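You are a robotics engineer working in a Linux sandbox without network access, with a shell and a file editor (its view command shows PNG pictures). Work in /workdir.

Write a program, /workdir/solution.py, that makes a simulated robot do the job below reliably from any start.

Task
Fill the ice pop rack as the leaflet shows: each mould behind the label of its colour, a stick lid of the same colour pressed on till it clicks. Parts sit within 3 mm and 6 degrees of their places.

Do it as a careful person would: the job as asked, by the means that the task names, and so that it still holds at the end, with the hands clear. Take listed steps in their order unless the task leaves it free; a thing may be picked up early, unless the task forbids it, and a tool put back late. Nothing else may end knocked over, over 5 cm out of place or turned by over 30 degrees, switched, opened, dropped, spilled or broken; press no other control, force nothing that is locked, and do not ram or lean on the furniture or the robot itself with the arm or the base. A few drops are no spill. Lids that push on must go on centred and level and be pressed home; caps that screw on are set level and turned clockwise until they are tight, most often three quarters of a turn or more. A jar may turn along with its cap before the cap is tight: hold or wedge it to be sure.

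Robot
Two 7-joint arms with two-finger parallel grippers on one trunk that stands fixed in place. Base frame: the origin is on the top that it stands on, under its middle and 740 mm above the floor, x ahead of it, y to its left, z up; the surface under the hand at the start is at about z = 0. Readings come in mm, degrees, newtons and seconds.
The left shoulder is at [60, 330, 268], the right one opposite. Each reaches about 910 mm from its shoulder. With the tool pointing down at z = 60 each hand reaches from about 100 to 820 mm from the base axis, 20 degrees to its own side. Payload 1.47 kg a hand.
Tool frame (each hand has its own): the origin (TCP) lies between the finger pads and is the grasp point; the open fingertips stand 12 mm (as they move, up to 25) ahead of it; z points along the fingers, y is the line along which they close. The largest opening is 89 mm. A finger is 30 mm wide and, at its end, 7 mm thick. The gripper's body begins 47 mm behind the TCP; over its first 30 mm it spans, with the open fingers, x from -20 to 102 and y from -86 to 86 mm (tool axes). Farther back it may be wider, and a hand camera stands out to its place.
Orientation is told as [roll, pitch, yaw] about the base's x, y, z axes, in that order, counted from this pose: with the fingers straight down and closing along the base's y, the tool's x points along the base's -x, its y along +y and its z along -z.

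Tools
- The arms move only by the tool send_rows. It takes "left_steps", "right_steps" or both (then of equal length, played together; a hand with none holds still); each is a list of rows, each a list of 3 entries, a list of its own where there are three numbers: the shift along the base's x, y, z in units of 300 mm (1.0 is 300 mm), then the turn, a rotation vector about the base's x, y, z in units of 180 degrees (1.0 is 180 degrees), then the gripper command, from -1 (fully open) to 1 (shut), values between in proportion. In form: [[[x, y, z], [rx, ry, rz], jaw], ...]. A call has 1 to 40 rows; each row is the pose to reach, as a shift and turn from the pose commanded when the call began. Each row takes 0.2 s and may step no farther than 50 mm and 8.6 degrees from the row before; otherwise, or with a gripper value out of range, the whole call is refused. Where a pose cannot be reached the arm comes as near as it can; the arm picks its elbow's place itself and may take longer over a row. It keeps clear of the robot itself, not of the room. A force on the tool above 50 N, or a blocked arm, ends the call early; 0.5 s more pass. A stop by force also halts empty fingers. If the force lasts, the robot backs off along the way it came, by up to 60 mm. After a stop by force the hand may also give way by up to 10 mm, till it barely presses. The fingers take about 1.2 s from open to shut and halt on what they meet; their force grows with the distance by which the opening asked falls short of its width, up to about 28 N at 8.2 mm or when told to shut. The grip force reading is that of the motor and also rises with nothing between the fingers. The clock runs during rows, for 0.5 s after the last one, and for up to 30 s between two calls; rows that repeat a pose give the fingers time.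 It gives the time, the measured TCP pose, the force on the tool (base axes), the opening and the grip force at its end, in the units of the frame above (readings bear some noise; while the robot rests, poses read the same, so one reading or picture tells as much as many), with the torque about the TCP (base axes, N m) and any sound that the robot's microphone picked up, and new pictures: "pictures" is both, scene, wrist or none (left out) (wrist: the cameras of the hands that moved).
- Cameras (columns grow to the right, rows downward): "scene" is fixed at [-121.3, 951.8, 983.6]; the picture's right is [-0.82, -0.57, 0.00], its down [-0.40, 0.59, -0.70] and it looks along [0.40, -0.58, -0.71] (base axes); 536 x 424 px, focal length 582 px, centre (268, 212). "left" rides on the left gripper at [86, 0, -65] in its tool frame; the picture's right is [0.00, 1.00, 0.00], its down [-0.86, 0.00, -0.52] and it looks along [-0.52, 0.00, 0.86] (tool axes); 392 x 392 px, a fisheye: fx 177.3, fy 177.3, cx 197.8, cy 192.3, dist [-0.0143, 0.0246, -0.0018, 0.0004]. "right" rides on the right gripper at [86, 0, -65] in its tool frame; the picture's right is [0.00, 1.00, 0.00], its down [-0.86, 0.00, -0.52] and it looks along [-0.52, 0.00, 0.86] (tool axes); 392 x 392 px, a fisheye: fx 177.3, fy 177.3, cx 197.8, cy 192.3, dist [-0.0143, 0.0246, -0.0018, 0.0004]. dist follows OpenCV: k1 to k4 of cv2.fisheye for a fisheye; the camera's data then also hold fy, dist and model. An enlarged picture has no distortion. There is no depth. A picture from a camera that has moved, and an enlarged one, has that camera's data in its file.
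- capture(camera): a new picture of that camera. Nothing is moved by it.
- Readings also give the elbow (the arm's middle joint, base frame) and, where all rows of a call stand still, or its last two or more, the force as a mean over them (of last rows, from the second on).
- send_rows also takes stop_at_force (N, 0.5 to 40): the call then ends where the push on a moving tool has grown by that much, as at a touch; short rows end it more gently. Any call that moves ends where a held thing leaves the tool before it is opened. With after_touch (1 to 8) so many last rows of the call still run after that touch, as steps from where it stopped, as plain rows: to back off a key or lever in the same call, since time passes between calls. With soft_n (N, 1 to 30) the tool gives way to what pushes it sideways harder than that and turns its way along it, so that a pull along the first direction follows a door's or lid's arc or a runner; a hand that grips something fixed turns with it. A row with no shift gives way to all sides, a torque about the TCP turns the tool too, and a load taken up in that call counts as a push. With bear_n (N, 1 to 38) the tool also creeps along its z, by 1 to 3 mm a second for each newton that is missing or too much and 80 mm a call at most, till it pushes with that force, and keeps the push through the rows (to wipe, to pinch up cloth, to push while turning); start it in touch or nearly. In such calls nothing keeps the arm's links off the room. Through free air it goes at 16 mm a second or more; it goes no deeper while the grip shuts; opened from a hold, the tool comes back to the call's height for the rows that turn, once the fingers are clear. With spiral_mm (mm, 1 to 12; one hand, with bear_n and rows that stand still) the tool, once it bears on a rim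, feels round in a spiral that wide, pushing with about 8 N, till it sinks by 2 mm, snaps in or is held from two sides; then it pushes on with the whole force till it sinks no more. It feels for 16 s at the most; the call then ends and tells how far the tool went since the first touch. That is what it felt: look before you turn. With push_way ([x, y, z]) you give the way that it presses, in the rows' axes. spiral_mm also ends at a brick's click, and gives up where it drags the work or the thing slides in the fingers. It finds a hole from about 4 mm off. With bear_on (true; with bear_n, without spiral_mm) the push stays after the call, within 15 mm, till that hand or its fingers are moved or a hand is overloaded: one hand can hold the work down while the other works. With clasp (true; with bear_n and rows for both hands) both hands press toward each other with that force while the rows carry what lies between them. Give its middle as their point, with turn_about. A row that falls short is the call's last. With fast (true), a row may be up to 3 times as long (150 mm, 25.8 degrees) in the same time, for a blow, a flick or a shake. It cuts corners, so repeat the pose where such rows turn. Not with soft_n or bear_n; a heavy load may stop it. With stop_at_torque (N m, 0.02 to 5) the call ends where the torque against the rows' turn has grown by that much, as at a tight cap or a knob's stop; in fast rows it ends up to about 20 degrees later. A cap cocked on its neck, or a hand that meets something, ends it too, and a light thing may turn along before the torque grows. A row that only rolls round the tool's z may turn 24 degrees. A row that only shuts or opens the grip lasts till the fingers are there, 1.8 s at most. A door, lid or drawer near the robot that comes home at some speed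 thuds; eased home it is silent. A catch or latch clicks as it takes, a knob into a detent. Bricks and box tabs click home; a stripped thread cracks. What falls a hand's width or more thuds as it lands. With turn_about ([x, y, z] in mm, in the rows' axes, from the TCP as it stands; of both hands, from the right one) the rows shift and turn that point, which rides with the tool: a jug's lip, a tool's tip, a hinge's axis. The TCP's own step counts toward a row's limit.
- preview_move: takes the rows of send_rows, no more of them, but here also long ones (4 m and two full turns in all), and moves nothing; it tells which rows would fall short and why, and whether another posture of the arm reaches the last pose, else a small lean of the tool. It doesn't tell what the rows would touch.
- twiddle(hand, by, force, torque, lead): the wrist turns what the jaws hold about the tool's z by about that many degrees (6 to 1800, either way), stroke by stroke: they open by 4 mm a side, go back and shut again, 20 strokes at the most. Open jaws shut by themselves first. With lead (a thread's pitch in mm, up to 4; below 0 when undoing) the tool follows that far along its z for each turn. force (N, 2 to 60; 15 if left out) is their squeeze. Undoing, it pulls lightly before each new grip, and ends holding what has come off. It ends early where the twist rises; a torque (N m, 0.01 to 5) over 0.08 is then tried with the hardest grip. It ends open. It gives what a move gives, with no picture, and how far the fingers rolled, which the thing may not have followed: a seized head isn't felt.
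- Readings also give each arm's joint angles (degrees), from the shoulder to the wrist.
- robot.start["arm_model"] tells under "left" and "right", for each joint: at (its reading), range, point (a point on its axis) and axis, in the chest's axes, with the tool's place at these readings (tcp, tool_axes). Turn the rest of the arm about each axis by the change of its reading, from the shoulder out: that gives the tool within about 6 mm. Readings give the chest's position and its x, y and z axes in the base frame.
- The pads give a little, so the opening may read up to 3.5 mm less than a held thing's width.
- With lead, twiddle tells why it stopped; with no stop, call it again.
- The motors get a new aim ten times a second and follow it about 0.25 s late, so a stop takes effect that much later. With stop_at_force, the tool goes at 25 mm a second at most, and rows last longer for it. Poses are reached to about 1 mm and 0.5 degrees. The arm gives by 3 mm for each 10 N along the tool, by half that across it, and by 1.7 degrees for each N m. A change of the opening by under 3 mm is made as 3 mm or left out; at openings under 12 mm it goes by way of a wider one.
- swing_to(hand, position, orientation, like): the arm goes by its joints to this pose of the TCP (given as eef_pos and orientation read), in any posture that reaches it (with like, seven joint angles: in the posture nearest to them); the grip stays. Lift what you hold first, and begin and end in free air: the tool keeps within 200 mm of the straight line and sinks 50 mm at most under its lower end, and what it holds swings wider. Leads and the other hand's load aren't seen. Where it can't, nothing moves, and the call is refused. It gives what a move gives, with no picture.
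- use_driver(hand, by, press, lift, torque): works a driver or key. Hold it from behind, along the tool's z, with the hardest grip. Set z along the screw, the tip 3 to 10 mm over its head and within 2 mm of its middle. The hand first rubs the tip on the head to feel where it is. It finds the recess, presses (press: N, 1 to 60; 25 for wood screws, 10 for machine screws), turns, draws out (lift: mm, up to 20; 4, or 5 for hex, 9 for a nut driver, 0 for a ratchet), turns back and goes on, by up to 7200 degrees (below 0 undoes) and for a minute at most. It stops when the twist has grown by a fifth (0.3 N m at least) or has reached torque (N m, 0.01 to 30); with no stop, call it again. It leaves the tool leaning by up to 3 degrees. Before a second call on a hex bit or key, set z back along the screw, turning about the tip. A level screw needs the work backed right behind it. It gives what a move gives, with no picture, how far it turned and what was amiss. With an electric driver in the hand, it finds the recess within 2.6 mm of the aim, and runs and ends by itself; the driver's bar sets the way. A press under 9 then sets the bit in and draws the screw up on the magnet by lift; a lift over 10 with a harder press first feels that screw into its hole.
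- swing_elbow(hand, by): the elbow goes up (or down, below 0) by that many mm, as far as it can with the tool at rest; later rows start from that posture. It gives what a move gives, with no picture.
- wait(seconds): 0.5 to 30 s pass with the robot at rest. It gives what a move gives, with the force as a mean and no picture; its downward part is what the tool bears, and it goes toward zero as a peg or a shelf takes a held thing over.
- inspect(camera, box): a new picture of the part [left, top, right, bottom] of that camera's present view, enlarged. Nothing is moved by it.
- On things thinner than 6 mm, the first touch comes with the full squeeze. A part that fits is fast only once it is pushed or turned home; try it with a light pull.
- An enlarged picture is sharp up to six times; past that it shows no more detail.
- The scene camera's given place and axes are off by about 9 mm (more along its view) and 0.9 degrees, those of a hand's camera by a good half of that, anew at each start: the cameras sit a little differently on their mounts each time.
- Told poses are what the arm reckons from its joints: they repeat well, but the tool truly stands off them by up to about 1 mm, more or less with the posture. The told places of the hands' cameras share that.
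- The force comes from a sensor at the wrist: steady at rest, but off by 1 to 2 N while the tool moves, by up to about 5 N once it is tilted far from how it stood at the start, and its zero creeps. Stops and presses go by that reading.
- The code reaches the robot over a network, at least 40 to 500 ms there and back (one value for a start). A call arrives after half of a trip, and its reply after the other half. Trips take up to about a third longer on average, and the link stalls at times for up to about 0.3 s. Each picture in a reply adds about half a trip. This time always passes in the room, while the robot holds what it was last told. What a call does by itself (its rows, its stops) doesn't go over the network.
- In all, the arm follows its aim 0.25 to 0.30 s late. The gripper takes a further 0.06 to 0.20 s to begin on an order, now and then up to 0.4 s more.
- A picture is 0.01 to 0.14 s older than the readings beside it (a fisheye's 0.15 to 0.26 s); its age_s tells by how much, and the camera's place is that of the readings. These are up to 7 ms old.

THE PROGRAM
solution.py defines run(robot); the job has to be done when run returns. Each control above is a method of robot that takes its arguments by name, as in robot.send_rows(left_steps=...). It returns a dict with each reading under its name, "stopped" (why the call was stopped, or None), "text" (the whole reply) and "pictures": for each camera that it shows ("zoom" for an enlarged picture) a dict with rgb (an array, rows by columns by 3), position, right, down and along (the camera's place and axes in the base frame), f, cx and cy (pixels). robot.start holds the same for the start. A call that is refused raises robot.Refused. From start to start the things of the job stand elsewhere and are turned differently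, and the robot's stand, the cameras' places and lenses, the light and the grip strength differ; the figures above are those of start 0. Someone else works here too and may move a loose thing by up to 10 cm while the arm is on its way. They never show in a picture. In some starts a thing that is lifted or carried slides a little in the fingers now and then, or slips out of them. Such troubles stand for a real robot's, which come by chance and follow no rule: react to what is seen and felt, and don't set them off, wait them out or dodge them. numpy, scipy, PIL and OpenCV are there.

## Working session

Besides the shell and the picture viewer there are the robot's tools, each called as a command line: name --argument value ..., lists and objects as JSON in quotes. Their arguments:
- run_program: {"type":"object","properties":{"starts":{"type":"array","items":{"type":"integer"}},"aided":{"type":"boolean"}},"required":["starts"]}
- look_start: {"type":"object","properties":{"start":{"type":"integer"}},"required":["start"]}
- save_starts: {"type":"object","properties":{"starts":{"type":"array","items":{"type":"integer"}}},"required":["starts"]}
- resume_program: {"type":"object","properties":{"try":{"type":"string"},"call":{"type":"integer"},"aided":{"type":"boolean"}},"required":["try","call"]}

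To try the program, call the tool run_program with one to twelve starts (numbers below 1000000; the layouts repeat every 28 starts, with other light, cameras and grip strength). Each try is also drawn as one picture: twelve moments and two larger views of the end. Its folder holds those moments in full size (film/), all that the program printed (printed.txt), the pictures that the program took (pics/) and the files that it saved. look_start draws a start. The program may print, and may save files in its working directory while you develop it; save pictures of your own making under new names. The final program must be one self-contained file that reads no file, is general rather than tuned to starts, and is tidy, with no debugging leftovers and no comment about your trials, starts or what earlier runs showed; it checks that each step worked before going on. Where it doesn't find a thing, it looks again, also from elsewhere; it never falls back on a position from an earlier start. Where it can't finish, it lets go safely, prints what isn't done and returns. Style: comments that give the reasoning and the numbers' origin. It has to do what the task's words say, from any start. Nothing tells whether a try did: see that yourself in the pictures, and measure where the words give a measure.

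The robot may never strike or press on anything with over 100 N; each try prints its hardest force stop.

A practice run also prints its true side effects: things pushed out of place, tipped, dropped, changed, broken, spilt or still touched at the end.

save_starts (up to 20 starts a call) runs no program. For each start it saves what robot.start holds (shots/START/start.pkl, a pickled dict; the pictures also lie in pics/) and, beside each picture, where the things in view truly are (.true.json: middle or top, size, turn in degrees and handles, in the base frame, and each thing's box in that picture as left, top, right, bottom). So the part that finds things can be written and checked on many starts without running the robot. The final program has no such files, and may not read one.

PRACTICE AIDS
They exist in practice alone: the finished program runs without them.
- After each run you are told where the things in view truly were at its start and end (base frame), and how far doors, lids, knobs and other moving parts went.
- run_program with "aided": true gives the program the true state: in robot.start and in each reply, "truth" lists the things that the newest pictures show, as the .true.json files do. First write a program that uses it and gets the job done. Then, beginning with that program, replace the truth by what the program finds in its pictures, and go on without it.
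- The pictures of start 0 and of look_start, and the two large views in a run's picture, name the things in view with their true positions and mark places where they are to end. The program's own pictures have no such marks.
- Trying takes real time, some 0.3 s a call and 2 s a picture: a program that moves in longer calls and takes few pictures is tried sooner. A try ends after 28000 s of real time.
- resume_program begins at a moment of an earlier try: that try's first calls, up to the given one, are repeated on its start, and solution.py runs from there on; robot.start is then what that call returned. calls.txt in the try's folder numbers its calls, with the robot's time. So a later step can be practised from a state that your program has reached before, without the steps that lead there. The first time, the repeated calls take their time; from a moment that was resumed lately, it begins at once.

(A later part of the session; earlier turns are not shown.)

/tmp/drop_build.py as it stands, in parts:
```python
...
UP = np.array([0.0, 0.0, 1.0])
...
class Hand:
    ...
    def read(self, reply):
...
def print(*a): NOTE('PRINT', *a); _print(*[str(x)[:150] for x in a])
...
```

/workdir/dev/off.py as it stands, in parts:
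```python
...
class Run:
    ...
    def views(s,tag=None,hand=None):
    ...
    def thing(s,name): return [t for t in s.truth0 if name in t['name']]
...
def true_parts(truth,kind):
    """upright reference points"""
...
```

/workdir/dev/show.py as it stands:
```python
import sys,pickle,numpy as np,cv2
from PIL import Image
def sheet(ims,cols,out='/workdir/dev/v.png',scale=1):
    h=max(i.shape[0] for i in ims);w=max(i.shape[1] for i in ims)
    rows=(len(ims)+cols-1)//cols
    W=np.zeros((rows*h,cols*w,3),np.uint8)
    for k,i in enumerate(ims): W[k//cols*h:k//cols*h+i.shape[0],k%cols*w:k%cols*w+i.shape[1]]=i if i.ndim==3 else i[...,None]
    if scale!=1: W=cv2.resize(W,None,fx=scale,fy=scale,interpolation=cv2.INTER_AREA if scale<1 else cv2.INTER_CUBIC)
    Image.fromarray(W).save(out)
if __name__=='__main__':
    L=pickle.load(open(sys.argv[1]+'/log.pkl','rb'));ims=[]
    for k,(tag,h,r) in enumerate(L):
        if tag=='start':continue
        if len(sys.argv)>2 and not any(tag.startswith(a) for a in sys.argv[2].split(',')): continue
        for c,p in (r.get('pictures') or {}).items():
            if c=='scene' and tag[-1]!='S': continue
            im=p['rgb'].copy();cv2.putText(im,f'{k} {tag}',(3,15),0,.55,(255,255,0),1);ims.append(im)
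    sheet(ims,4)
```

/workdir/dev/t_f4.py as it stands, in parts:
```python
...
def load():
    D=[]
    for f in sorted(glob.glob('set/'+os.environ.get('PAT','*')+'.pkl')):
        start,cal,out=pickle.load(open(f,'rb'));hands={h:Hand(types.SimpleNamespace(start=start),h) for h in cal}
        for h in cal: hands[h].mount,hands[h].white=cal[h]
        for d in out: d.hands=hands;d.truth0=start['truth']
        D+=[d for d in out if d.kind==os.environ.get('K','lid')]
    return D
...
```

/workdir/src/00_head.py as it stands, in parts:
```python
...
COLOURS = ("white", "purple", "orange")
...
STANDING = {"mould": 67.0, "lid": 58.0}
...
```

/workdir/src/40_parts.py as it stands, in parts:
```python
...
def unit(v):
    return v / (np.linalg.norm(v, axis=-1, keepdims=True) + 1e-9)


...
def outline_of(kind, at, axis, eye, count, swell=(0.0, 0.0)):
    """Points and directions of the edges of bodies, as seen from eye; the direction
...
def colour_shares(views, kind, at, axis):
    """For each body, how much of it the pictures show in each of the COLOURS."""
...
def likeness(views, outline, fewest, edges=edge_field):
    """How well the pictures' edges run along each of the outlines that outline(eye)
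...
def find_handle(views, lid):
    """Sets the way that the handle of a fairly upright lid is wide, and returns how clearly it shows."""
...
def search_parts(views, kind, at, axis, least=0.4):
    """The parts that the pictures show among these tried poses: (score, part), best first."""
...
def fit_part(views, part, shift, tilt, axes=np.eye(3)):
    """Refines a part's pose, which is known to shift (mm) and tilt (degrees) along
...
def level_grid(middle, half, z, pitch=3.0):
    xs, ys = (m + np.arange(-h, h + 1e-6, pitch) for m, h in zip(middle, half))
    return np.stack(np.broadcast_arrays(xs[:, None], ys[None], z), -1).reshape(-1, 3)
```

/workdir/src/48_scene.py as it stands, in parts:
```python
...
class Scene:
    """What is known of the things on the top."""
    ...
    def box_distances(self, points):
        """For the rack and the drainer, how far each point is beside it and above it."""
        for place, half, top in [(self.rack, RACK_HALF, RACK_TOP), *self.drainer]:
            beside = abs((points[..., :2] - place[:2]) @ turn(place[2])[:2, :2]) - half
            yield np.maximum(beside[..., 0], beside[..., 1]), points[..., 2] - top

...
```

```bash
cd /workdir && sed -n 261,510p src/50*.py
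```

```text
        hand.grip(0.0)
        NOTE("gap", hand.gap)
        if part.stray and part.mishaps and hand.gap < HOLDING[part.kind][0]:
            self.scene.phantoms.append(part)
            self.lose(part, "isn't where it seems to be")
        self.check_hold(hand, part)
        self.scene.loose.remove(part)
        self.scene.phantoms.clear()     # this part may come to lie at one's place
        return hand, as_held(hand, part)

    def lift(self, hand, held, goal):
        """Lifts a part so that it passes 15 mm over whatever stands near its way to
        the goal pose. Returns the hand's height."""
        way = np.linspace(hand.tcp[:2], goal[:2], 20)
        tops = [top for part in self.scene.parts() for x, y, r, top in part.columns()
                if np.linalg.norm(way - [x, y], axis=1).min() < r + 80]
        hanging = max(depth_below(held.kind, axes_of(p) @ held.axis) - (axes_of(p) @ held.at)[2]
                      for p in np.linspace(hand.aim, goal, 5))
        height = max(max([HOME["mould"], *tops]) + 15 + max(hanging, 30), hand.aim[2] + 20)
        # Close to its shoulder the arm finds its way up only in small steps, and a stray part may be caught.
        near = np.linalg.norm(hand.tcp[:2] - hand.shoulder) < 220
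        stray = self.taking[0].stray
        self.go(hand, [raised(hand.aim, height)], step=5 if near or stray else 25, guard=10 if stray else None)
        return height

    def let_go(self, hand, held):
        """Opens the fingers and draws them back along themselves."""
        hand.grip(OPENING[held.kind])
        self.taking = None
        self.lost_at[held.kind, held.colour] = hand.tcp
        self.go(hand, [shifted(hand.aim, -40 * hand.axes[:, 2]), shifted(hand.aim, -40 * hand.axes[:, 2] + 30 * UP)],
                step=20, look=True)

    # ------------------------------------------------------------ placing

    def plan_entry(self, hand, held, number, aligned):
        """The pose that holds a part at home in a hole, or None."""
        # A lid's handle goes along the rows; the camera best hangs over the places still free.
        turns = (-90, 90, 270) if aligned else range(-90, 271, 15)
        options = [(abs(t - 90) / 5, pose_for(held, self.scene.home(held.kind, number), self.scene.rack[2] + t * hand.side))
                   for t in turns]
        return self.choose(hand, options, held.kind, 180.0)

    def insert(self, hand, held, number, goal, pressed):
        """Puts a mould into its hole or a lid on its mould, and with pressed clicks the lid home."""
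        scene, kind = self.scene, held.kind
        twist = goal[3] - scene.rack[2]

        def over(rise):
            return pose_for(held, scene.home(kind, number) + rise * UP, scene.rack[2] + twist)

        # Where the mould's lower end is 10 mm over the plate, or the stick's over the rim.
        entry = (RACK_TOP if kind == "mould" else HOME["mould"]) + 10 + depth_below(kind, UP) - HOME[kind]
        height = self.lift(hand, held, goal)
        self.go(hand, hand.route(raised(over(entry), max(height, over(entry)[2])), height), look=True)
        for attempt in range(3):
            for _ in range(3):
                if not scene.track_rack([hand.view], held):
                    raise Mishap("the rack isn't where it was")
                track_held(hand, held, 1.0 if attempt or self.taking[0].tilt() else 0.3)
                moved = np.linalg.norm((over(entry) - hand.aim) / [1.5, 1.5, 20, 2, 2])
                self.go(hand, [over(entry)], step=15, look=moved > 1)
                if moved <= 1:
                    break
            hand.heard = ""
            if not hand.move([over(10)], guard=4, step=5):
                hand.move([over(-6)], guard=3, step=1.5)
            short = hand.tcp[2] - over(0)[2]
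            NOTE("touch", round(short, 1), hand.force, hand.gap)
            self.check_hold(hand, held)
            # A part may have slid a little; one that meets a rim stops about 40 mm short.
            if short < 14 and (not pressed or self.press(hand)):
                return self.let_go(hand, held)
            self.go(hand, [raised(hand.aim, over(entry + 5)[2])], step=10, look=True)
        raise Mishap(f"{held} doesn't go home")

    def press(self, hand):
        """Presses a lid on till it clicks. The arm gives like a spring, so each 2 mm
        asked add about 4 N; a push fit takes 35 N at most."""
        def clicked():
            return "snap" in hand.heard or "click" in hand.heard

        for _ in range(18):
            # Following the sideways force lets the lid centre itself on the rim.
            if clicked() or hand.force[2] > 40 or hand.move(
                    [shifted(hand.aim, np.r_[0.2 * hand.force[:2], -2.0])], step=1, rest=2, pressing=True):
                break
        NOTE("pressed", hand.force, hand.heard, np.round(hand.tcp - hand.aim[:3], 1))
        hand.move([raised(hand.aim, hand.tcp[2])], step=3, pressing=True)
        return clicked()

    def plan_laying(self, hand, held):
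        """The pose that sets a part down on a free spot, as near upright as the hold
        allows, and turned so that a leaning hand has room to take it again."""
        scene, options = self.scene, []
        points, columns = gripper_points(held.kind), scene.columns()
        spots = level_grid((scene.rack[0] - 20, 220 * hand.side), (90, 240), 40, 30)
        worth = (np.minimum(scene.room(spots, columns, 3.0), 100) - np.linalg.norm(spots - hand.tcp, axis=1) / 20
                 - np.maximum(0, 330 - np.linalg.norm(spots[:, :2] - hand.shoulder, axis=1)) / 3)
        for i, off in itertools.product(np.argsort(-worth)[:10], range(-120, 121, 30)):
            azimuth = hand.easy_yaw(spots[i]) + off
            again = pose(spots[i], azimuth, 50)
            cost = 4 * max(0.0, 12 - scene.clearance(again, points, columns)) + 3 * hand.cramped(again, 30.0) - worth[i]
            for rest, half, limit in itertools.product(RESTING[held.kind], (-180, 0, 180), (30, 55)):
                wanted = wrap(lean_for(held) + (-rest if half else rest))
                lean = np.clip(wanted, -limit, limit)
                axis = axes_of(pose(UP, azimuth + half, lean)) @ held.axis
                p = pose_for(held, [*spots[i, :2], depth_below(held.kind, axis)], azimuth + half, lean)
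                # Where a fingertip would be lowest, the part is let go that much higher.
                higher = max(0.0, 6 - (p[:3] + points[points[:, 2] > 0] @ axes_of(p).T)[:, 2].min())
                options.append((cost + 2 * rest + 12 * abs(wanted - lean) + abs(lean) / 2 + 3 * higher, shifted(p, higher * UP)))
        return self.choose(hand, sorted(options, key=lambda pair: pair[0])[:400], held.kind, 180.0)

    def lay_down(self, hand, held):
        goal = self.plan_laying(hand, held)
        if goal is None:
            raise Mishap(f"there is no way to set {held} down")
        NOTE("lay", np.round(goal, 1), np.round(axes_of(goal) @ held.axis, 2))
        self.go(hand, hand.route(shifted(goal, 25 * UP), self.lift(hand, held, goal)))
        hand.move([shifted(goal, -6 * UP)], guard=3, step=3)
        NOTE("touch", round(hand.tcp[2] - goal[2], 1), hand.force, hand.gap)
        self.check_hold(hand, held)
        part = Part(held.kind, held.colour, hand.tcp + hand.axes @ held.at, hand.axes @ held.axis, stray=True)
        self.let_go(hand, held)
        self.scene.loose.append(part)

    def advance(self, part, number):
        """Takes a part and puts it home. One that has fallen is first set upright, in
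        as many steps as that takes: a mould on the top, a lid loosely on its mould."""
        scene, kind = self.scene, part.kind
        hand, held = self.pick(part)
        final = part.tilt() < 15 and (kind == "mould" or hand.gap < HANDLE_THICK + 3)
        goal = None
        if final or kind == "lid" and abs(lean_for(held)) < 42:
            goal = self.plan_entry(hand, held, number, final and kind == "lid")
        if goal is None:
            return self.lay_down(hand, held)
        self.insert(hand, held, number, goal, final and kind == "lid")
        if not final:
            return scene.loose.append(Part(kind, part.colour, scene.home(kind, number) + 4 * UP, stray=True))
        # A lid that has clicked is on; the last look checks it once more.
        if not (scene.in_place([hand.view], kind, number) or kind == "lid"
                or scene.in_place(self.look_round(hand, scene.home(kind, number)), kind, number)):
            raise Mishap(f"{part} doesn't sit in its place")
        scene.placed[kind].add(number)

    # ------------------------------------------------------------ the whole

    def make_safe(self):
        """Puts back what the hand still holds, opens it and lifts it clear."""
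        hand, taking, self.taking = self.active, self.taking, None
        hand.read(self.robot.wait(seconds=1.5))         # what has fallen comes to rest
        if taking:
            part, grasp = taking
            if part not in self.scene.loose and hand.gap < HOLDING[part.kind][0]:
                self.lost_at[part.kind, part.colour] = hand.tcp
                self.sought.discard((part.kind, part.colour))
            else:
                self.bad_grasps.append(grasp)
                if part not in self.scene.loose:
                    if np.linalg.norm(hand.tcp[:2] - grasp[:2]) > 10:
                        hand.move(hand.route(shifted(grasp, 70 * UP), TRAVEL_HEIGHT))
                    hand.move([shifted(grasp, -4 * UP)], guard=3, step=4)
                    self.scene.loose.append(part)
            hand.grip(max(OPENING[part.kind], hand.gap + 10 * (hand.asked_gap == 0)))
            hand.move([shifted(hand.aim, -30 * hand.axes[:, 2])], step=10)
        hand.move([raised(hand.aim, max(hand.aim[2], TRAVEL_HEIGHT))], step=10)

    def check_rack(self):
        """Pictures of the rack from three sides; finds it anew if it has been moved."""
        hand = self.active
        views = self.look_round(hand, self.scene.rack)
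        if not self.scene.track_rack(views):
            self.find_rack()
            views = self.look_round(hand, self.scene.rack)
            self.scene.track_rack(views)
        return views

    def fill(self, kind, number):
        """Gets a part into a hole, through whatever goes wrong on the way."""
        colour, troubled = self.scene.labels[number % 3], False
        for _ in range(12):
            part = None
            try:
                if troubled:
                    self.check_rack()
                part, troubled = self.next_part(kind, colour), False
                if part is None:
                    print(f"no loose {colour} {kind} is to be seen")
                    return
                self.advance(part, number)
                if number in self.scene.placed[kind]:
                    return
            except (Mishap, self.robot.Refused) as why:
                print(f"{why}; trying again")
                troubled = True
                if part:
                    part.mishaps += 1
                self.make_safe()

    def work(self):
        for hand in self.hands[::-1]:
            self.park(hand)
        self.find_rack()
        for hand in self.hands:
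            self.study_rack(hand)
            self.survey(hand)
        NOTE("labels", self.scene.labels, self.scene.drainer)
        # The leaflet's order: the back row and then the front row, first of moulds and then of lids.
        steps = [("mould", n) for n in (0, 1, 2, 3, 4, 5)] + [("lid", n) for n in (2, 1, 0, 5, 4, 3)]
        placed = self.scene.placed
        for kind, number in 2 * steps:                  # the second round takes up what the first left
            if number not in placed[kind] and (kind == "mould" or number in placed["mould"]):
                self.fill(kind, number)
        views = self.check_rack()
        for number in sorted(placed["lid"]):
            if not (self.scene.in_place(views, "lid", number) or self.scene.in_place(
                    self.look_round(self.active, self.scene.home("lid", number)), "lid", number)):
                print(f"the lid in {place_name(number)} clicked, but isn't clearly seen in its place")

    def finish(self):
        """Lets go, gets the hands clear and tells what isn't done."""
        try:
            if self.active:
                if self.taking:
                    self.make_safe()
                self.park(self.active)
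        except (Mishap, self.robot.Refused) as why:
            print(why)
        missing = [f"the {kind} in {place_name(n)}" for kind, done in self.scene.placed.items() for n in range(6) if n not in done]
        print("not done: " + ", ".join(missing) if missing else "all done: six moulds are in place with their lids clicked on")


def place_name(number):
    return f"the {('back', 'front')[number // 3]} row's {('left', 'middle', 'right')[number % 3]} hole"


def run(robot):
    job = Job(robot)
    try:
        job.work()
    except (Mishap, robot.Refused) as why:
        print(why)
    finally:
        job.finish()
```

```bash
cd /workdir && cat dev/hook.py dev/off.py dev/t_st.py dev/lastpics.py; ls; ls runs 2>/dev/null | tail -40
```

```text
# ===== dev hook =====
import pickle as _pk, traceback as _tb, sys as _sys
_real_run = run
_notes = []; _spy = [None]
_print = print
def NOTE(*a): _notes.append('#%d ' % (len(_spy[0].log) - 1) + ' '.join(str(x) for x in a))
def print(*a): NOTE('PRINT', *a); _print(*[str(x)[:150] for x in a])
class _Spy:
    def __init__(s, r): s.r = r; s.start = r.start; s.Refused = r.Refused; s.log = [('start', {}, r.start, [])]
    def __getattr__(s, n):
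        f = getattr(s.r, n)
        def g(**k):
            try: out = f(**k)
            except s.Refused as e: NOTE('REFUSED', n, e); raise
            fr = _sys._getframe(1); st = []
            while fr and len(st) < 7: st.append(fr.f_code.co_name); fr = fr.f_back
            s.log.append((n, k, out, st + ['']))
            if n != 'preview_move' and (out.get('stopped') or out.get('heard')):
                NOTE('   t=%s' % out.get('clock'), st[1:3], str(out.get('stopped'))[:70], out.get('heard') or '')
            return out
        return g
def run(robot):
    spy = _spy[0] = _Spy(robot)
    try: _real_run(spy)
    except Exception: _tb.print_exc(file=_sys.stdout, limit=-3)
    _pk.dump(spy.log, open('log.pkl', 'wb')); open('notes.txt', 'w').write('\n'.join(_notes) + '\n')
import glob,pickle,sys,os,types,numpy as np,cv2,time,warnings
warnings.filterwarnings('ignore')
sys.path.insert(0,'/workdir/dev')
from show import sheet
NOTE=lambda *a:print(*a)
exec(compile(''.join(open(f).read() for f in sorted(glob.glob('/workdir/src/*.py'))),'SRC','exec'))
np.set_printoptions(suppress=True,linewidth=200)
class Run:
    def __init__(s,d):
        s.d=d;s.log=pickle.load(open(f'/workdir/runs/{d}/log.pkl','rb'))
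        rob=types.SimpleNamespace(start=s.log[0][2]);s.hands={h:Hand(rob,h) for h in('left','right')}
        s.truth0=rob.start.get('truth',[])
        f=f'/workdir/runs/{d}/mount.pkl'
        if os.path.exists(f):
            for h,m in pickle.load(open(f,'rb')).items():
                if len(m)==2: s.hands[h].mount,s.hands[h].white=m
    def views(s,tag=None,hand=None):
        out=[];last=s.log[0][2]
        for i,(n,k,r,st) in enumerate(s.log):
            if 'left_eef_pos' in r: last=r
            if i==0 or (tag and not any(st[-1].startswith(t) or t in st[:-1] for t in tag.split(','))): continue
            for h,p in (r.get('pictures') or {}).items():
                if h not in s.hands or (hand and h!=hand): continue
                H=s.hands[h];H.read(last);v=View(p,H);v.rgb=p['rgb'];v.i=i;v.truth=r.get('truth',[]);v.tag=st[-1];v.st=st;v.shot=p;out.append(v)
        return out
    def view(s,i): return [v for v in s.views() if v.i==i][0]
    def thing(s,name): return [t for t in s.truth0 if name in t['name']]
def runs(pat): return [Run(os.path.basename(d)) for d in sorted(glob.glob('/workdir/runs/'+pat)) if os.path.exists(d+'/log.pkl')]
def draw(v,pts,col=(255,0,0),im=None,k=2):
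    im=cv2.resize(v.rgb,None,fx=k,fy=k,interpolation=cv2.INTER_CUBIC) if im is None else im
    for u in v.project(pts.reshape(-1,3)): cv2.circle(im,(int(round((u[0]+.5)*k-.5)),int(round((u[1]+.5)*k-.5))),1 if k>2 else 0,col,-1)
    return im
def true_parts(truth,kind):
    """upright reference points"""
    out=[]
    for t in truth:
        w=t['name'].split()
        if w[0] in COLOURS and kind in t['name']:
            out.append((w[0],np.array(t['centre'])+[0,0,33 if kind=='mould' else 7.8],t))
    return out
from off import *
import off
from multiprocessing import Pool
off.NOTE=lambda *a:None;cv2.setNumThreads(1)
if os.environ.get('OLD'): exec(open('/tmp/40_mouth.py').read(),off.__dict__)
def one(name):
    R=Run(name);rk=R.thing('rack')[0]['centre'];out=[];S=Scene(list(R.hands.values()));S.labels=list(COLOURS)
    for h,H in R.hands.items():
        H.mount=np.zeros(6);H.white=np.zeros(3)
        S.rack=calibrate(H,R.views('study_rack',h)[:4],np.array([rk[0]+5.,rk[1]-4,1.]));out.append(('rack',*(S.rack-[rk[0],rk[1],0]),0))
        V=R.views('survey',h)[:3];seen=S.standing(V,(330,270*H.side),(290,350));kind='mould' if h=='left' else 'lid'
        for c,a,t in true_parts(R.truth0,kind):
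            p=Part(kind,c,a).among(seen);out.append(('survey '+kind,*(p.at-a),0) if p else ('miss survey',0,0,0,0))
        out+=[('extra',0,0,0,0)]*(len([p for p in seen if p.kind==kind])-6)
    for v in R.views('aim_at,let_go'):
        if 'look_round' in v.st or 'survey' in v.st: continue
        kind='mould' if v.gap>45 else 'lid';T=[x for x in true_parts(v.truth,kind) if np.linalg.norm(x[1][:2]-v.tcp[:2])<60]
        if not T: continue
        c,a,t=min(T,key=lambda x:np.linalg.norm(x[1][:2]-v.tcp[:2]))
        if t['tilt']>2: continue
        if 'let_go' in v.st:
            if 'insert' not in v.st: continue
            n=min(range(6),key=lambda n:np.linalg.norm(S.home(kind,n)-a));out.append((('ok ' if S.in_place([v],kind,n) else 'NOT ok ')+kind,0,0,0,0))
        else:
            p=Part(kind,c,a).among(S.standing([v],a[:2],(40,40)));out.append(('near '+kind,*(p.at-a),wrap(p.yaw-t['yaw']-90,180) if kind=='lid' else 0) if p else ('miss near',0,0,0,0))
    return out
with Pool(2) as P: O=sum(P.map(one,[os.path.basename(d) for p in sys.argv[1:] for d in sorted(glob.glob('/workdir/runs/'+p))],1),[])
for k in sorted({o[0] for o in O}):
    e=np.array([o[1:] for o in O if o[0]==k]);print(k,len(e),*(['mean',e.mean(0)[:2].round(1),'sd',e.std(0)[:2].round(1),'max',abs(e).max(0)[:3].round(1)] if e.any() else []),end=' | ')
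print()
import sys,glob,cv2,numpy as np
ims=[]
for d in sorted(glob.glob('/workdir/runs/'+sys.argv[1])):
    f=sorted(glob.glob(d+'/pics/*.png'))[-2];im=cv2.imread(f)[70:290,86:306].copy();cv2.putText(im,d.split('start')[-1],(3,16),0,0.6,(0,255,255),2);ims.append(im)
ims+=[np.zeros_like(ims[0])]*(-len(ims)%min(6,len(ims)))
cv2.imwrite('/workdir/dev/v.png',np.vstack([np.hstack(ims[i:i+6]) for i in range(0,len(ims),6)]))
__pycache__
dev
pics
runs
shots
solution.py
src
src_v1
start0
012_start6
012_start7
012_start8
012_start9
013_start14
013_start15
013_start16
013_start18
013_start19
013_start20
013_start21
013_start22
014_start2
015_start23
015_start24
015_start25
016_start26
016_start27
016_start28
016_start36
016_start43
016_start45
016_start46
016_start50
017_start2
018_start2
019_start30
019_start31
019_start32
019_start34
019_start35
019_start37
020_start38
020_start39
020_start40
021_start101
021_start114
021_start127
021_start140
022_start140
```

```bash
cd /workdir && cat dev/t_c2.py; ls runs/022_start140 runs/021_start140; grep -v "rack \[\|  seen" runs/022_start140/notes.txt | head -60; cat runs/021_start140/printed.txt; ls runs/*/mount.pkl | wc -l; ls runs/*/log.pkl | wc -l; df -h /workdir | tail -1
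```

```text
from off import *
for R in runs(sys.argv[1]):
    rk=np.array(R.thing('rack')[0]['centre'])
    for h,H in R.hands.items():
        H.mount=np.zeros(6);H.white=np.zeros(3);calibrate(H,R.views('study_rack',h)[:4],np.r_[rk[:2],0.])
    pickle.dump({h:(H.mount,H.white) for h,H in R.hands.items()},open(f'/workdir/runs/{R.d}/mount.pkl','wb'))
runs/021_start140:
calls.txt
film
film.png
pics
printed.txt
solution.py

runs/022_start140:
calls.txt
film
film.png
log.pkl
mount.pkl
notes.txt
pics
printed.txt
solution.py
#3 rack search 0.82 [306. 149.   0.]
#18 labels ['white', 'purple', 'orange'] [((393.5755310058594, -162.57200622558594, 25.495010375976562), array([ 73.58219147, 101.30230713]), 53.7)]
#23 grasp the white mould [445.4 454.8  73.1  87.    0. ]
#26 gap 42.0
#29 held [0. 0.] 0.82 0.98 [-0.3  0.2  6.7] [-0.01  0.   -1.  ]
#30 held [0. 0.] 0.79 0.94 [-0.6  0.2  6.8] [-0.02  0.   -1.  ]
#33    t=117.0 ['insert', 'advance'] stopped in row 9 (left hand): the force on the tool changed by as much 
#33 touch 0.2 [-0.2 -0.1  0. ] 42.0
#35 in place mould 0 1 white 0.63 0.82 [-0.1 -1.4  0. ]
#39 grasp the purple mould [430.9 372.3  73.1  84.2   0. ]
#42 gap 40.9
#45 held [-1.5  0. ] 0.81 0.98 [-0.4  0.3  5.4] [-0. -0. -1.]
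#46 held [ 0. -3.] 0.78 0.98 [-0.9  0.4  5.7] [-0.01 -0.   -1.  ]
#49    t=146.2 ['insert', 'advance'] stopped in row 9 (left hand): the force on the tool changed by as much 
#49 touch 0.8 [ 0.  -0.5  0.6] 40.9
#51 in place mould 1 1 purple 0.93 0.81 [ 0.1 -0.9 -0. ]
#55 grasp the orange mould [360.8 467.3  73.1  92.7   0. ]
#58 gap 41.6
#61 held [-1.5  0. ] 0.88 1.0 [-0.   0.1  4.7] [-0.02  0.   -1.  ]
#62 held [ 1.5 -3. ] 0.87 0.98 [-0.7  0.   5.5] [-0.02  0.   -1.  ]
#65    t=178.1 ['insert', 'advance'] stopped in row 9 (left hand): the force on the tool changed by as much 
#65 touch 0.7 [-0.3 -0.2  0.6] 41.6
#67 in place mould 2 1 orange 0.95 0.81 [ 0.  -1.1 -0. ]
#73 grasp the white mould [173.  384.5  71.4 203.3 -20. ]
#75 PRINT the white mould isn't between the fingers; trying again
#91 grasp the white mould [172.1 385.3  70.5  68.3  25. ]
#94 gap 42.0
#97 held [-4.5  0. ] 0.67 0.92 [ 2.1  0.2 -0.2] [ 0.41 -0.   -0.91]
#98 held [ 1.5 -3. ] 0.78 0.95 [ 1.6  0.3 -0. ] [ 0.4  -0.   -0.91]
#101    t=265.6 ['insert', 'advance'] stopped in row 6 (left hand): the force on the tool changed by as much 
#101 touch 4.6 [-0.1 -0.8  0.1] 42.0
#103 in place mould 3 1 white 0.79 0.88 [0.8 3.  0. ]
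#107 grasp the purple mould [296.3 326.6  73.1  94.9   0. ]
#110 gap 42.0
#113 held [-1.5  0. ] 0.8 0.97 [-1.3  0.2  5.9] [-0.01  0.   -1.  ]
#114 held [0. 0.] 0.82 1.0 [-1.8  0.2  6.2] [-0.02  0.   -1.  ]
#117    t=294.7 ['insert', 'advance'] stopped in row 9 (left hand): the force on the tool changed by as much 
#117 touch 1.0 [ 0.  -0.1  0.2] 42.0
#119 in place mould 4 1 purple 0.95 0.86 [-0.5 -0.4 -0. ]
#123 grasp the orange mould [285.6 420.6  73.1  95.9   0. ]
#126 gap 42.0
#129 held [-1.5  0. ] 0.86 0.99 [-0.3  0.1  4.7] [-0.02  0.   -1.  ]
#130 held [0. 0.] 0.89 0.95 [-0.6  0.3  4.8] [-0.02 -0.   -1.  ]
#133    t=326.2 ['insert', 'advance'] stopped in row 9 (left hand): the force on the tool changed by as much 
#133 touch 1.5 [-0.1 -0.1  0.1] 42.0
#135 in place mould 5 1 orange 0.93 0.83 [-0.3 -0.8 -0. ]
#140 grasp the orange lid [ 331.4 -120.2   85.9  -66.     0. ]
#143 gap 7.3
#146 held [-1.5  0. ] 0.84 0.94 [-0.  -0.4 27.8] [ 0. -0. -1.]
#147 held [-1.5  0. ] 0.77 0.9 [-0.1 -0.4 27.7] [ 0. -0. -1.]
#150    t=362.4 ['insert', 'advance'] stopped in row 8 (right hand): the force on the tool changed by as muc 
#150 touch 1.6 [0.1 0.1 0.2] 6.6
#155    t=370.6 ['press', 'insert'] None snap
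#155 pressed [-1.19 -3.48 16.29] snap [1.1 1.8 8.5]
#158 in place lid 2 1 orange 0.84 0.92 [-0.4  0.1 -0. ]
#162 grasp the purple lid [ 359.9 -179.2   85.9  -66.     0. ]
#165 gap 7.3
#168 held [0. 0.] 0.67 0.84 [ 0.3 -0.4 27.8] [-0. -0. -1.]
#169 held [-1.5  0. ] 0.73 0.91 [ 0.1 -0.4 28. ] [-0. -0. -1.]
#172    t=401.7 ['insert', 'advance'] stopped in row 8 (right hand): the force on the tool changed by as muc 
the white mould doesn't sit in its place; trying again
all done: six moulds are in place with their lids clicked on
50
54
/dev/vda        252G  6.3G   75G   8% /
```

```bash
cd /workdir && cat > dev/t_w.py <<'E'
from off import *
import off
from multiprocessing import Pool
off.NOTE=lambda *a:None;cv2.setNumThreads(1)
if os.environ.get('X'): exec(open(os.environ['X']).read(),off.__dict__)
def cands(S,views,middle,half):
    out=[]
    for kind,height in STANDING.items():
        grid=level_grid(middle,half,height);grid=grid[next(S.box_distances(grid))[0]>12]
        for x,y,r,_ in S.robot: grid=grid[np.linalg.norm(grid[:,:2]-[x,y],axis=1)>r+30]
        for score,part in off.search_parts(views,kind,grid,UP,0.33):
            share=off.fit_part(views,part,(3,3,0.01),(0.01,)*3)
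            out.append((part,score,share,off.find_handle(views,part) if kind=='lid' else 0))
    return out
def label(C,truth,tag,name,only=None):
    out=[];T=[(k,c,a) for k in STANDING for c,a,t in true_parts(truth,k) if t['tilt']<2]
    for p,sc,sh,hd in C:
        d,k,c=min((np.linalg.norm(a[:2]-p.at[:2]),k,c) for k,c,a in T)
        out.append((tag,'true' if d<6 and (k,c)==(p.kind,p.colour) else 'kind' if d<20 else 'false',p.kind,p.colour,sc,sh,hd,name,p.at.round().tolist()))
    for k,c,a in T:
        if only(k,a) and not any(p.kind==k and np.linalg.norm(a[:2]-p.at[:2])<6 for p,*_ in C): out.append((tag,'true',k,c,0,0,0,name,a.round().tolist()))
    return out
def one(name):
    R=Run(name);rk=R.thing('rack')[0]['centre'];out=[];S=Scene(list(R.hands.values()));S.labels=list(COLOURS);S.rack=np.array([rk[0],rk[1],0.])
    for h,H in R.hands.items():
        V=R.views('survey',h)[:3]
        if len(V)==3: out+=label(cands(S,V,(330,270*H.side),(290,350)),R.truth0,'survey',name,lambda k,a:(k=='mould')==(h=='left'))
    for v in R.views('aim_at'):
        if 'look_round' in v.st or 'survey' in v.st: continue
        kind='mould' if v.gap>45 else 'lid';T=[x for x in true_parts(v.truth,kind) if np.linalg.norm(x[1][:2]-v.tcp[:2])<60]
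        if not T: continue
        c,a,t=min(T,key=lambda x:np.linalg.norm(x[1][:2]-v.tcp[:2]))
        if t['tilt']>2: continue
        out+=label(cands(S,[v],a[:2],(12,12)),v.truth,'near',name+'#%d'%v.i,lambda k,b:np.allclose(a,b))
    return out
names=[os.path.basename(d) for p in sys.argv[1:] for d in sorted(glob.glob('/workdir/runs/'+p)) if os.path.exists(d+'/mount.pkl')]
names=[n for n in names if Run(n).truth0]
with Pool(2) as P: O=sum(P.map(one,names,1),[])
pickle.dump(O,open('/tmp/w.pkl','wb'));print(len(names))
for key in sorted({o[:3]+(o[3]=='white',) for o in O}):
    L=sorted([o for o in O if o[:3]+(o[3]=='white',)==key],key=lambda o:o[4]+o[5],reverse=key[1]!='true')
    print(key,len(L),'median',np.median([o[4:7] for o in L],0).round(2),[(round(o[4],2),round(o[5],2),round(o[6],2),o[7]) for o in L[:3]])
E
cd dev && time OMP_NUM_THREADS=1 timeout 560 python3 t_w.py '01[2-6]*' '020*' '022*' | sed 's/np.float[0-9]*(\([^)]*\))/\1/g'
```

```text
35
('near', 'kind', 'lid', False) 66 median [ 0.85  0.94 -0.16] [(0.9, 1.0, -0.03, '016_start27#53'), (0.88, 1.0, -0.11, '016_start28#104'), (0.88, 1.0, 0.01, '016_start43#65')]
('near', 'kind', 'lid', True) 34 median [ 0.77  0.88 -0.18] [(0.9, 0.94, -0.09, '016_start50#73'), (0.84, 0.9, 0.1, '016_start45#73'), (0.85, 0.88, -0.1, '015_start24#131')]
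('near', 'kind', 'mould', False) 71 median [0.53 0.58 0.  ] [(0.62, 0.73, 0, '016_start46#126'), (0.61, 0.72, 0, '020_start39#183'), (0.6, 0.63, 0, '016_start26#280')]
('near', 'kind', 'mould', True) 31 median [0.51 0.61 0.  ] [(0.56, 0.73, 0, '016_start45#172'), (0.61, 0.63, 0, '020_start38#179'), (0.58, 0.64, 0, '020_start39#253')]
('near', 'true', 'lid', False) 71 median [0.89 0.96 0.64] [(0.77, 0.92, 0.51, '022_start140#209'), (0.8, 0.9, 0.64, '015_start23#234'), (0.78, 0.92, 0.49, '015_start23#232')]
('near', 'true', 'lid', True) 31 median [0.82 0.94 0.63] [(0.74, 0.94, 0.78, '020_start38#254'), (0.77, 0.92, 0.68, '020_start39#253'), (0.78, 0.92, 0.63, '015_start24#417')]
('near', 'true', 'mould', False) 66 median [0.89 0.9  0.  ] [(0.77, 0.73, 0, '016_start27#37'), (0.8, 0.78, 0, '015_start24#97'), (0.8, 0.81, 0, '015_start23#197')]
('near', 'true', 'mould', True) 34 median [0.84 0.96 0.  ] [(0.63, 0.76, 0, '016_start27#71'), (0.65, 0.77, 0, '022_start140#72'), (0.72, 0.85, 0, '016_start28#72')]
('survey', 'false', 'lid', False) 11 median [0.38 0.67 0.14] [(0.57, 0.69, -0.26, '012_start6'), (0.35, 0.75, 0.51, '013_start18'), (0.41, 0.67, -0.13, '020_start39')]
('survey', 'false', 'lid', True) 141 median [0.37 0.58 0.12] [(0.46, 0.76, 0.15, '016_start27'), (0.47, 0.74, 0.05, '015_start23'), (0.4, 0.79, 0.33, '012_start1')]
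('survey', 'false', 'mould', False) 4 median [0.39 0.59 0.  ] [(0.56, 0.58, 0, '015_start24'), (0.4, 0.65, 0, '012_start1'), (0.38, 0.61, 0, '012_start10')]
('survey', 'false', 'mould', True) 116 median [0.39 0.5  0.  ] [(0.58, 0.61, 0, '012_start4'), (0.44, 0.74, 0, '013_start14'), (0.62, 0.57, 0, '016_start46')]
('survey', 'kind', 'lid', False) 140 median [ 0.63  0.83 -0.07] [(0.79, 0.98, -0.09, '012_start3'), (0.75, 1.0, -0.07, '020_start38'), (0.76, 0.98, 0.05, '015_start24')]
('survey', 'kind', 'lid', True) 70 median [ 0.62  0.83 -0.09] [(0.81, 1.0, -0.01, '012_start10'), (0.76, 1.0, -0.08, '013_start15'), (0.71, 1.0, -0.05, '012_start5')]
('survey', 'kind', 'mould', False) 125 median [0.44 0.6  0.  ] [(0.66, 0.94, 0, '013_start16'), (0.58, 1.0, 0, '012_start11'), (0.57, 1.0, 0, '013_start20')]
('survey', 'kind', 'mould', True) 60 median [0.42 0.68 0.  ] [(0.54, 0.98, 0, '013_start14'), (0.52, 0.98, 0, '012_start1'), (0.49, 1.0, 0, '012_start5')]
('survey', 'true', 'lid', False) 144 median [0.88 1.   0.53] [(0.46, 0.79, 0.54, '012_start17'), (0.44, 0.92, 0.57, '016_start45'), (0.53, 0.9, 0.67, '013_start14')]
('survey', 'true', 'lid', True) 70 median [0.77 1.   0.52] [(0.62, 0.88, 0.51, '012_start17'), (0.62, 0.88, 0.55, '016_start45'), (0.68, 0.9, 0.64, '012_start3')]
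('survey', 'true', 'mould', False) 141 median [0.87 0.96 0.  ] [(0.66, 0.83, 0, '012_start4'), (0.77, 0.81, 0, '015_start23'), (0.79, 0.84, 0, '013_start19')]
('survey', 'true', 'mould', True) 70 median [0.72 0.92 0.  ] [(0.46, 0.8, 0, '013_start15'), (0.58, 0.75, 0, '012_start9'), (0.56, 0.83, 0, '012_start17')]
real	3m20.869s
user	6m17.116s
sys	0m8.295s
```

```bash
cd /workdir/dev && python3 - <<'E' | sed 's/np.float[0-9]*(\([^)]*\))/\1/g'
import pickle,numpy as np
O=pickle.load(open('/tmp/w.pkl','rb'))
L=sorted([o for o in O if o[:2]==('survey','true')],key=lambda o:o[4]+o[5])
for o in L[:16]: print(o[2],o[3],round(o[4],2),round(o[5],2),round(o[6],2),o[7],o[8])
for k in ('mould','lid'):
    P=np.array([o[8] for o in L if o[2]==k]);print(k,P.min(0),P.max(0))
L=sorted([o for o in O if o[:2]==('survey','false')],key=lambda o:-o[4]-o[5])
for o in L[:10]: print('F',o[2],o[3],round(o[4],2),round(o[5],2),round(o[6],2),o[7],o[8])
E
```

```text
mould white 0.46 0.8 0 013_start15 [202.0, 473.0, 67.0]
lid orange 0.46 0.79 0.54 012_start17 [127.0, -80.0, 58.0]
mould white 0.58 0.75 0 012_start9 [187.0, 400.0, 67.0]
lid orange 0.44 0.92 0.57 016_start45 [131.0, -79.0, 58.0]
mould white 0.56 0.83 0 012_start17 [174.0, 412.0, 67.0]
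mould white 0.58 0.83 0 016_start27 [178.0, 367.0, 67.0]
mould white 0.53 0.88 0 022_start140 [171.0, 381.0, 67.0]
mould white 0.53 0.88 0 016_start43 [200.0, 473.0, 67.0]
mould white 0.6 0.82 0 016_start28 [172.0, 383.0, 67.0]
mould white 0.66 0.76 0 013_start18 [244.0, 413.0, 67.0]
lid orange 0.53 0.9 0.67 013_start14 [229.0, -72.0, 58.0]
mould white 0.6 0.83 0 013_start20 [196.0, 258.0, 67.0]
mould white 0.58 0.88 0 015_start24 [190.0, 375.0, 67.0]
mould white 0.63 0.83 0 016_start36 [143.0, 263.0, 67.0]
mould white 0.6 0.86 0 013_start21 [160.0, 246.0, 67.0]
lid orange 0.53 0.94 0.6 012_start3 [189.0, -80.0, 58.0]
mould [111.  49.  67.] [491. 506.  67.]
lid [ 107. -414.   58.] [488. -72.  58.]
F lid purple 0.57 0.69 -0.26 012_start6 [173.0, 68.0, 58.0]
F lid white 0.46 0.76 0.15 016_start27 [599.0, 261.0, 58.0]
F lid white 0.47 0.74 0.05 015_start23 [570.0, -239.0, 58.0]
F mould white 0.58 0.61 0 012_start4 [576.0, -157.0, 67.0]
F mould white 0.44 0.74 0 013_start14 [475.0, 51.0, 67.0]
F lid white 0.4 0.79 0.33 012_start1 [511.0, 155.0, 58.0]
F mould white 0.62 0.57 0 016_start46 [568.0, -127.0, 67.0]
F mould white 0.62 0.56 0 013_start18 [567.0, -126.0, 67.0]
F lid white 0.4 0.78 0.38 015_start25 [621.0, 277.0, 58.0]
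F lid white 0.35 0.82 -0.07 013_start20 [500.0, -136.0, 58.0]
```

```bash
cd /workdir/dev && cat > t_bf.py <<'E'
from off import *
import off
off.NOTE=lambda *a:None
O=[]
for p in sys.argv[1:]:
  for d in sorted(glob.glob('/workdir/runs/'+p)):
    if not os.path.exists(d+'/mount.pkl'): continue
    R=Run(os.path.basename(d))
    if not R.truth0: continue
    for v in R.views('pick'):
        if v.st[:3]!=['move','go','pick'] or v.gap<45: continue
        T=[x for x in true_parts(v.truth,'mould') if np.linalg.norm(x[1][:2]-v.tcp[:2])<15]
        if not T: continue
        c,a,t=T[0]
        def f(a):
            spots=level_grid(a[:2],(1.5,1.5),a[2],1.5)
            return likeness([v],lambda eye:outline_of('mould',spots,UP+0*spots,eye,28),6).max(), colour_shares([v],'mould',a,UP)[COLOURS.index(c)]
        x=unit(v.axes[:,0]*[1,1,0]);y=v.axes[:,1]
        O.append((c,R.d,v.i,f(a+[0.7,-0.7,0]),[f(a+s*x) for s in (-16,-9,9,16)],[f(a+s*y) for s in (-6,6)]))
print(len(O))
for w in (True,False):
    L=[o for o in O if (o[0]=='white')==w]
    t=np.array([o[3] for o in L]);print('white' if w else 'other','true pct',np.percentile(t,[0,3,10,50],axis=0).round(2).T.tolist())
    for j,s in enumerate((-16,-9,9,16)):
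        t=np.array([o[4][j] for o in L]);print('  off',s,np.percentile(t,[50,90,100],axis=0).round(2).T.tolist())
    t=np.array([o[5][0] for o in L]);print('  offy',np.percentile(t,[50,90,100],axis=0).round(2).T.tolist())
E
time OMP_NUM_THREADS=1 timeout 560 python3 t_bf.py '01[2-6]*' '020*' '022*'
```

```text
153
white true pct [[0.52, 0.56, 0.6, 0.82], [0.51, 0.63, 0.72, 1.0]]
  off -16 [[0.09, 0.18, 0.31], [1.0, 1.0, 1.0]]
  off -9 [[0.33, 0.43, 0.59], [1.0, 1.0, 1.0]]
  off 9 [[0.31, 0.39, 0.45], [1.0, 1.0, 1.0]]
  off 16 [[0.15, 0.2, 0.25], [0.75, 0.88, 1.0]]
  offy [[0.35, 0.41, 0.47], [0.83, 0.88, 0.93]]
other true pct [[0.74, 0.78, 0.83, 0.9], [0.88, 1.0, 1.0, 1.0]]
  off -16 [[0.16, 0.23, 0.42], [1.0, 1.0, 1.0]]
  off -9 [[0.41, 0.52, 0.75], [1.0, 1.0, 1.0]]
  off 9 [[0.34, 0.4, 0.45], [1.0, 1.0, 1.0]]
  off 16 [[0.15, 0.21, 0.25], [0.88, 0.98, 1.0]]
  offy [[0.49, 0.59, 0.66], [0.88, 0.88, 0.98]]
real	0m13.233s
user	0m9.476s
sys	0m2.146s
```

```bash
cd /workdir/dev && sed -i 's/cands(S,\[v\],a\[:2\],(12,12))/cands(S,[v],a[:2],(110,110))/; s/,v.truth,.near.,name+.#%d.%v.i,lambda k,b:np.allclose(a,b))/,v.truth,"near",name+"#%d"%v.i,lambda k,b:False)/' t_w.py && time OMP_NUM_THREADS=1 timeout 570 python3 t_w.py '01[3-6]*' '020*' '022*' >/dev/null; cat > t_w2.py <<'E'
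import pickle,numpy as np
O=pickle.load(open('/tmp/w.pkl','rb'))
gate=lambda o:o[4]>0.45 and o[5]>0.7 and o[4]+o[5]>1.3
for tag in ('survey','near'):
  for lab in ('true','kind','false'):
    for kind in ('lid','mould'):
        L=[o for o in O if o[:3]==(tag,lab,kind) and gate(o)]
        if not L: continue
        print(tag,lab,kind,len(L),'score',np.percentile([o[4] for o in L],[0,50,100]).round(2),'handle',np.percentile([o[6] for o in L],[0,2,10,50,90,98,100]).round(2))
        if lab=='false': print('    ',[(o[3],round(float(o[4]),2),round(float(o[5]),2),round(float(o[6]),2),o[7],o[8]) for o in L[:8]])
E
python3 t_w2.py
```

```text
survey true lid 139 score [0.53 0.86 0.95] handle [0.24 0.29 0.36 0.53 0.66 0.7  0.76]
survey true mould 137 score [0.53 0.83 0.94] handle [0. 0. 0. 0. 0. 0. 0.]
survey kind lid 109 score [0.5  0.63 0.76] handle [-0.31 -0.29 -0.21 -0.08  0.05  0.14  0.19]
survey kind mould 19 score [0.45 0.5  0.66] handle [0. 0. 0. 0. 0. 0. 0.]
near true lid 301 score [0.46 0.79 0.96] handle [0.   0.29 0.48 0.64 0.81 0.86 0.89]
near true mould 180 score [0.55 0.86 0.95] handle [0. 0. 0. 0. 0. 0. 0.]
near kind lid 145 score [0.62 0.82 0.95] handle [-0.29 -0.27 -0.23 -0.15  0.12  0.24  0.3 ]
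near kind mould 22 score [0.58 0.91 0.95] handle [0. 0. 0. 0. 0. 0. 0.]
near false lid 1 score [0.64 0.64 0.64] handle [0. 0. 0. 0. 0. 0. 0.]
     [('orange', 0.64, 0.75, 0.0, '020_start39#22', [280.0, 371.0, 58.0])]
real	2m46.248s
user	5m19.808s
sys	0m4.059s
```

```bash
cd /workdir/dev && python3 - <<'E'
import pickle,numpy as np
O=pickle.load(open('/tmp/w.pkl','rb'))
gate=lambda o:o[4]>0.45 and o[5]>0.7 and o[4]+o[5]>1.3
def f(o): return (o[1],o[2],o[3],round(float(o[4]),2),round(float(o[5]),2),round(float(o[6]),2),o[8])
for o in O:
    if o[0]=='near' and gate(o) and o[1]=='kind' and (o[2]=='mould' or o[6]>0.12):
        print(o[7],f(o),'|',[f(p)[:6] for p in O if p[7]==o[7] and p is not o and np.linalg.norm(np.subtract(p[8],o[8]))<30])
E
```

```text
015_start23#181 ('kind', 'lid', 'orange', 0.75, 0.83, 0.23, [225.0, 285.0, 58.0]) | [('true', 'mould', 'orange', 0.84, 0.85, 0.0)]
015_start23#302 ('kind', 'mould', 'white', 0.86, 1.0, 0.0, [414.0, -198.0, 67.0]) | [('true', 'lid', 'white', 0.92, 1.0, 0.28)]
015_start24#181 ('kind', 'mould', 'white', 0.93, 1.0, 0.0, [258.0, -148.0, 67.0]) | [('true', 'lid', 'white', 0.91, 1.0, 0.4)]
015_start24#313 ('kind', 'mould', 'white', 0.72, 0.84, 0.0, [261.0, -151.0, 67.0]) | [('true', 'lid', 'white', 0.84, 1.0, 0.48)]
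015_start25#317 ('kind', 'mould', 'orange', 0.93, 1.0, 0.0, [292.0, -302.0, 67.0]) | [('true', 'lid', 'orange', 0.95, 1.0, 0.29)]
015_start25#317 ('kind', 'mould', 'white', 0.74, 0.86, 0.0, [324.0, -249.0, 67.0]) | [('true', 'lid', 'white', 0.76, 1.0, 0.64)]
016_start26#22 ('kind', 'lid', 'purple', 0.84, 0.77, 0.18, [375.0, 192.0, 58.0]) | [('true', 'mould', 'purple', 0.9, 0.89, 0.0)]
016_start26#216 ('kind', 'mould', 'white', 0.95, 1.0, 0.0, [345.0, -207.0, 67.0]) | [('true', 'lid', 'white', 0.88, 1.0, 0.61)]
016_start27#128 ('kind', 'mould', 'white', 0.91, 1.0, 0.0, [280.0, -93.0, 67.0]) | [('true', 'lid', 'white', 0.89, 1.0, 0.26)]
016_start28#22 ('kind', 'lid', 'purple', 0.91, 1.0, 0.24, [429.0, 372.0, 58.0]) | [('true', 'mould', 'purple', 0.82, 0.75, 0.0)]
016_start28#190 ('kind', 'mould', 'white', 0.91, 1.0, 0.0, [398.0, -88.0, 67.0]) | [('true', 'lid', 'white', 0.86, 1.0, 0.4)]
016_start36#152 ('kind', 'mould', 'white', 0.93, 1.0, 0.0, [283.0, -284.0, 67.0]) | [('true', 'lid', 'white', 0.88, 1.0, 0.55)]
016_start36#175 ('kind', 'mould', 'purple', 0.94, 1.0, 0.0, [194.0, -329.0, 67.0]) | [('true', 'lid', 'purple', 0.93, 1.0, 0.33)]
016_start43#65 ('kind', 'lid', 'purple', 0.88, 0.81, 0.14, [244.0, 308.0, 58.0]) | [('true', 'mould', 'purple', 0.78, 0.79, 0.0)]
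016_start43#137 ('kind', 'mould', 'white', 0.95, 1.0, 0.0, [260.0, -90.0, 67.0]) | [('true', 'lid', 'white', 0.88, 1.0, 0.44)]
016_start45#23 ('kind', 'lid', 'purple', 0.9, 0.75, 0.3, [348.0, 284.0, 58.0]) | [('true', 'mould', 'purple', 0.91, 0.73, 0.0)]
016_start46#126 ('kind', 'mould', 'orange', 0.58, 0.73, 0.0, [258.0, -147.0, 67.0]) | [('true', 'lid', 'orange', 0.85, 0.98, 0.52)]
016_start50#24 ('kind', 'lid', 'purple', 0.85, 1.0, 0.13, [240.0, 139.0, 58.0]) | [('true', 'mould', 'purple', 0.73, 0.85, 0.0)]
016_start50#131 ('kind', 'mould', 'white', 0.84, 1.0, 0.0, [280.0, -232.0, 67.0]) | [('true', 'lid', 'white', 0.9, 1.0, 0.44)]
020_start38#22 ('kind', 'lid', 'purple', 0.88, 1.0, 0.13, [386.0, 176.0, 58.0]) | [('true', 'mould', 'purple', 0.91, 1.0, 0.0)]
020_start38#99 ('kind', 'lid', 'orange', 0.91, 1.0, 0.25, [232.0, 317.0, 58.0]) | [('true', 'mould', 'orange', 0.87, 0.93, 0.0)]
020_start38#193 ('kind', 'mould', 'white', 0.92, 1.0, 0.0, [288.0, -211.0, 67.0]) | [('true', 'lid', 'white', 0.95, 1.0, 0.49)]
020_start38#214 ('kind', 'mould', 'purple', 0.9, 0.85, 0.0, [214.0, -275.0, 67.0]) | [('true', 'lid', 'purple', 0.94, 1.0, 0.45)]
020_start39#22 ('kind', 'lid', 'orange', 0.68, 0.81, 0.23, [307.0, 178.0, 58.0]) | [('true', 'mould', 'orange', 0.83, 0.92, 0.0)]
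020_start39#51 ('kind', 'lid', 'purple', 0.89, 1.0, 0.19, [406.0, 209.0, 58.0]) | [('true', 'mould', 'purple', 0.88, 1.0, 0.0)]
020_start39#183 ('kind', 'mould', 'white', 0.93, 1.0, 0.0, [258.0, -209.0, 67.0]) | [('true', 'lid', 'white', 0.96, 1.0, 0.52)]
020_start39#183 ('kind', 'mould', 'orange', 0.69, 0.7, 0.0, [284.0, -264.0, 67.0]) | [('true', 'lid', 'orange', 0.85, 0.96, 0.5)]
020_start39#197 ('kind', 'mould', 'white', 0.86, 1.0, 0.0, [258.0, -207.0, 67.0]) | [('true', 'lid', 'white', 0.96, 1.0, 0.56)]
020_start39#218 ('kind', 'mould', 'purple', 0.62, 0.77, 0.0, [220.0, -297.0, 67.0]) | [('true', 'lid', 'purple', 0.85, 0.96, 0.72)]
020_start40#22 ('kind', 'lid', 'purple', 0.82, 1.0, 0.25, [336.0, 303.0, 58.0]) | [('true', 'mould', 'purple', 0.73, 0.83, 0.0)]
020_start40#68 ('kind', 'lid', 'purple', 0.88, 0.73, 0.15, [272.0, 299.0, 58.0]) | [('true', 'mould', 'purple', 0.89, 0.87, 0.0)]
020_start40#135 ('kind', 'lid', 'orange', 0.9, 0.88, 0.18, [345.0, 368.0, 58.0]) | [('true', 'mould', 'orange', 0.92, 0.91, 0.0)]
020_start40#278 ('kind', 'mould', 'white', 0.91, 1.0, 0.0, [486.0, -159.0, 67.0]) | [('true', 'lid', 'white', 0.86, 1.0, 0.41)]
020_start40#314 ('kind', 'mould', 'white', 0.93, 1.0, 0.0, [487.0, -159.0, 67.0]) | [('true', 'lid', 'white', 0.91, 1.0, 0.34)]
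022_start140#22 ('kind', 'lid', 'purple', 0.82, 1.0, 0.2, [430.0, 372.0, 58.0]) | [('true', 'mould', 'purple', 0.83, 0.71, 0.0)]
022_start140#90 ('kind', 'lid', 'white', 0.88, 0.77, 0.15, [168.0, 390.0, 58.0]) | [('true', 'mould', 'white', 0.88, 1.0, 0.0)]
022_start140#211 ('kind', 'mould', 'white', 0.94, 1.0, 0.0, [398.0, -87.0, 67.0]) | [('true', 'lid', 'white', 0.75, 1.0, 0.44)]
```

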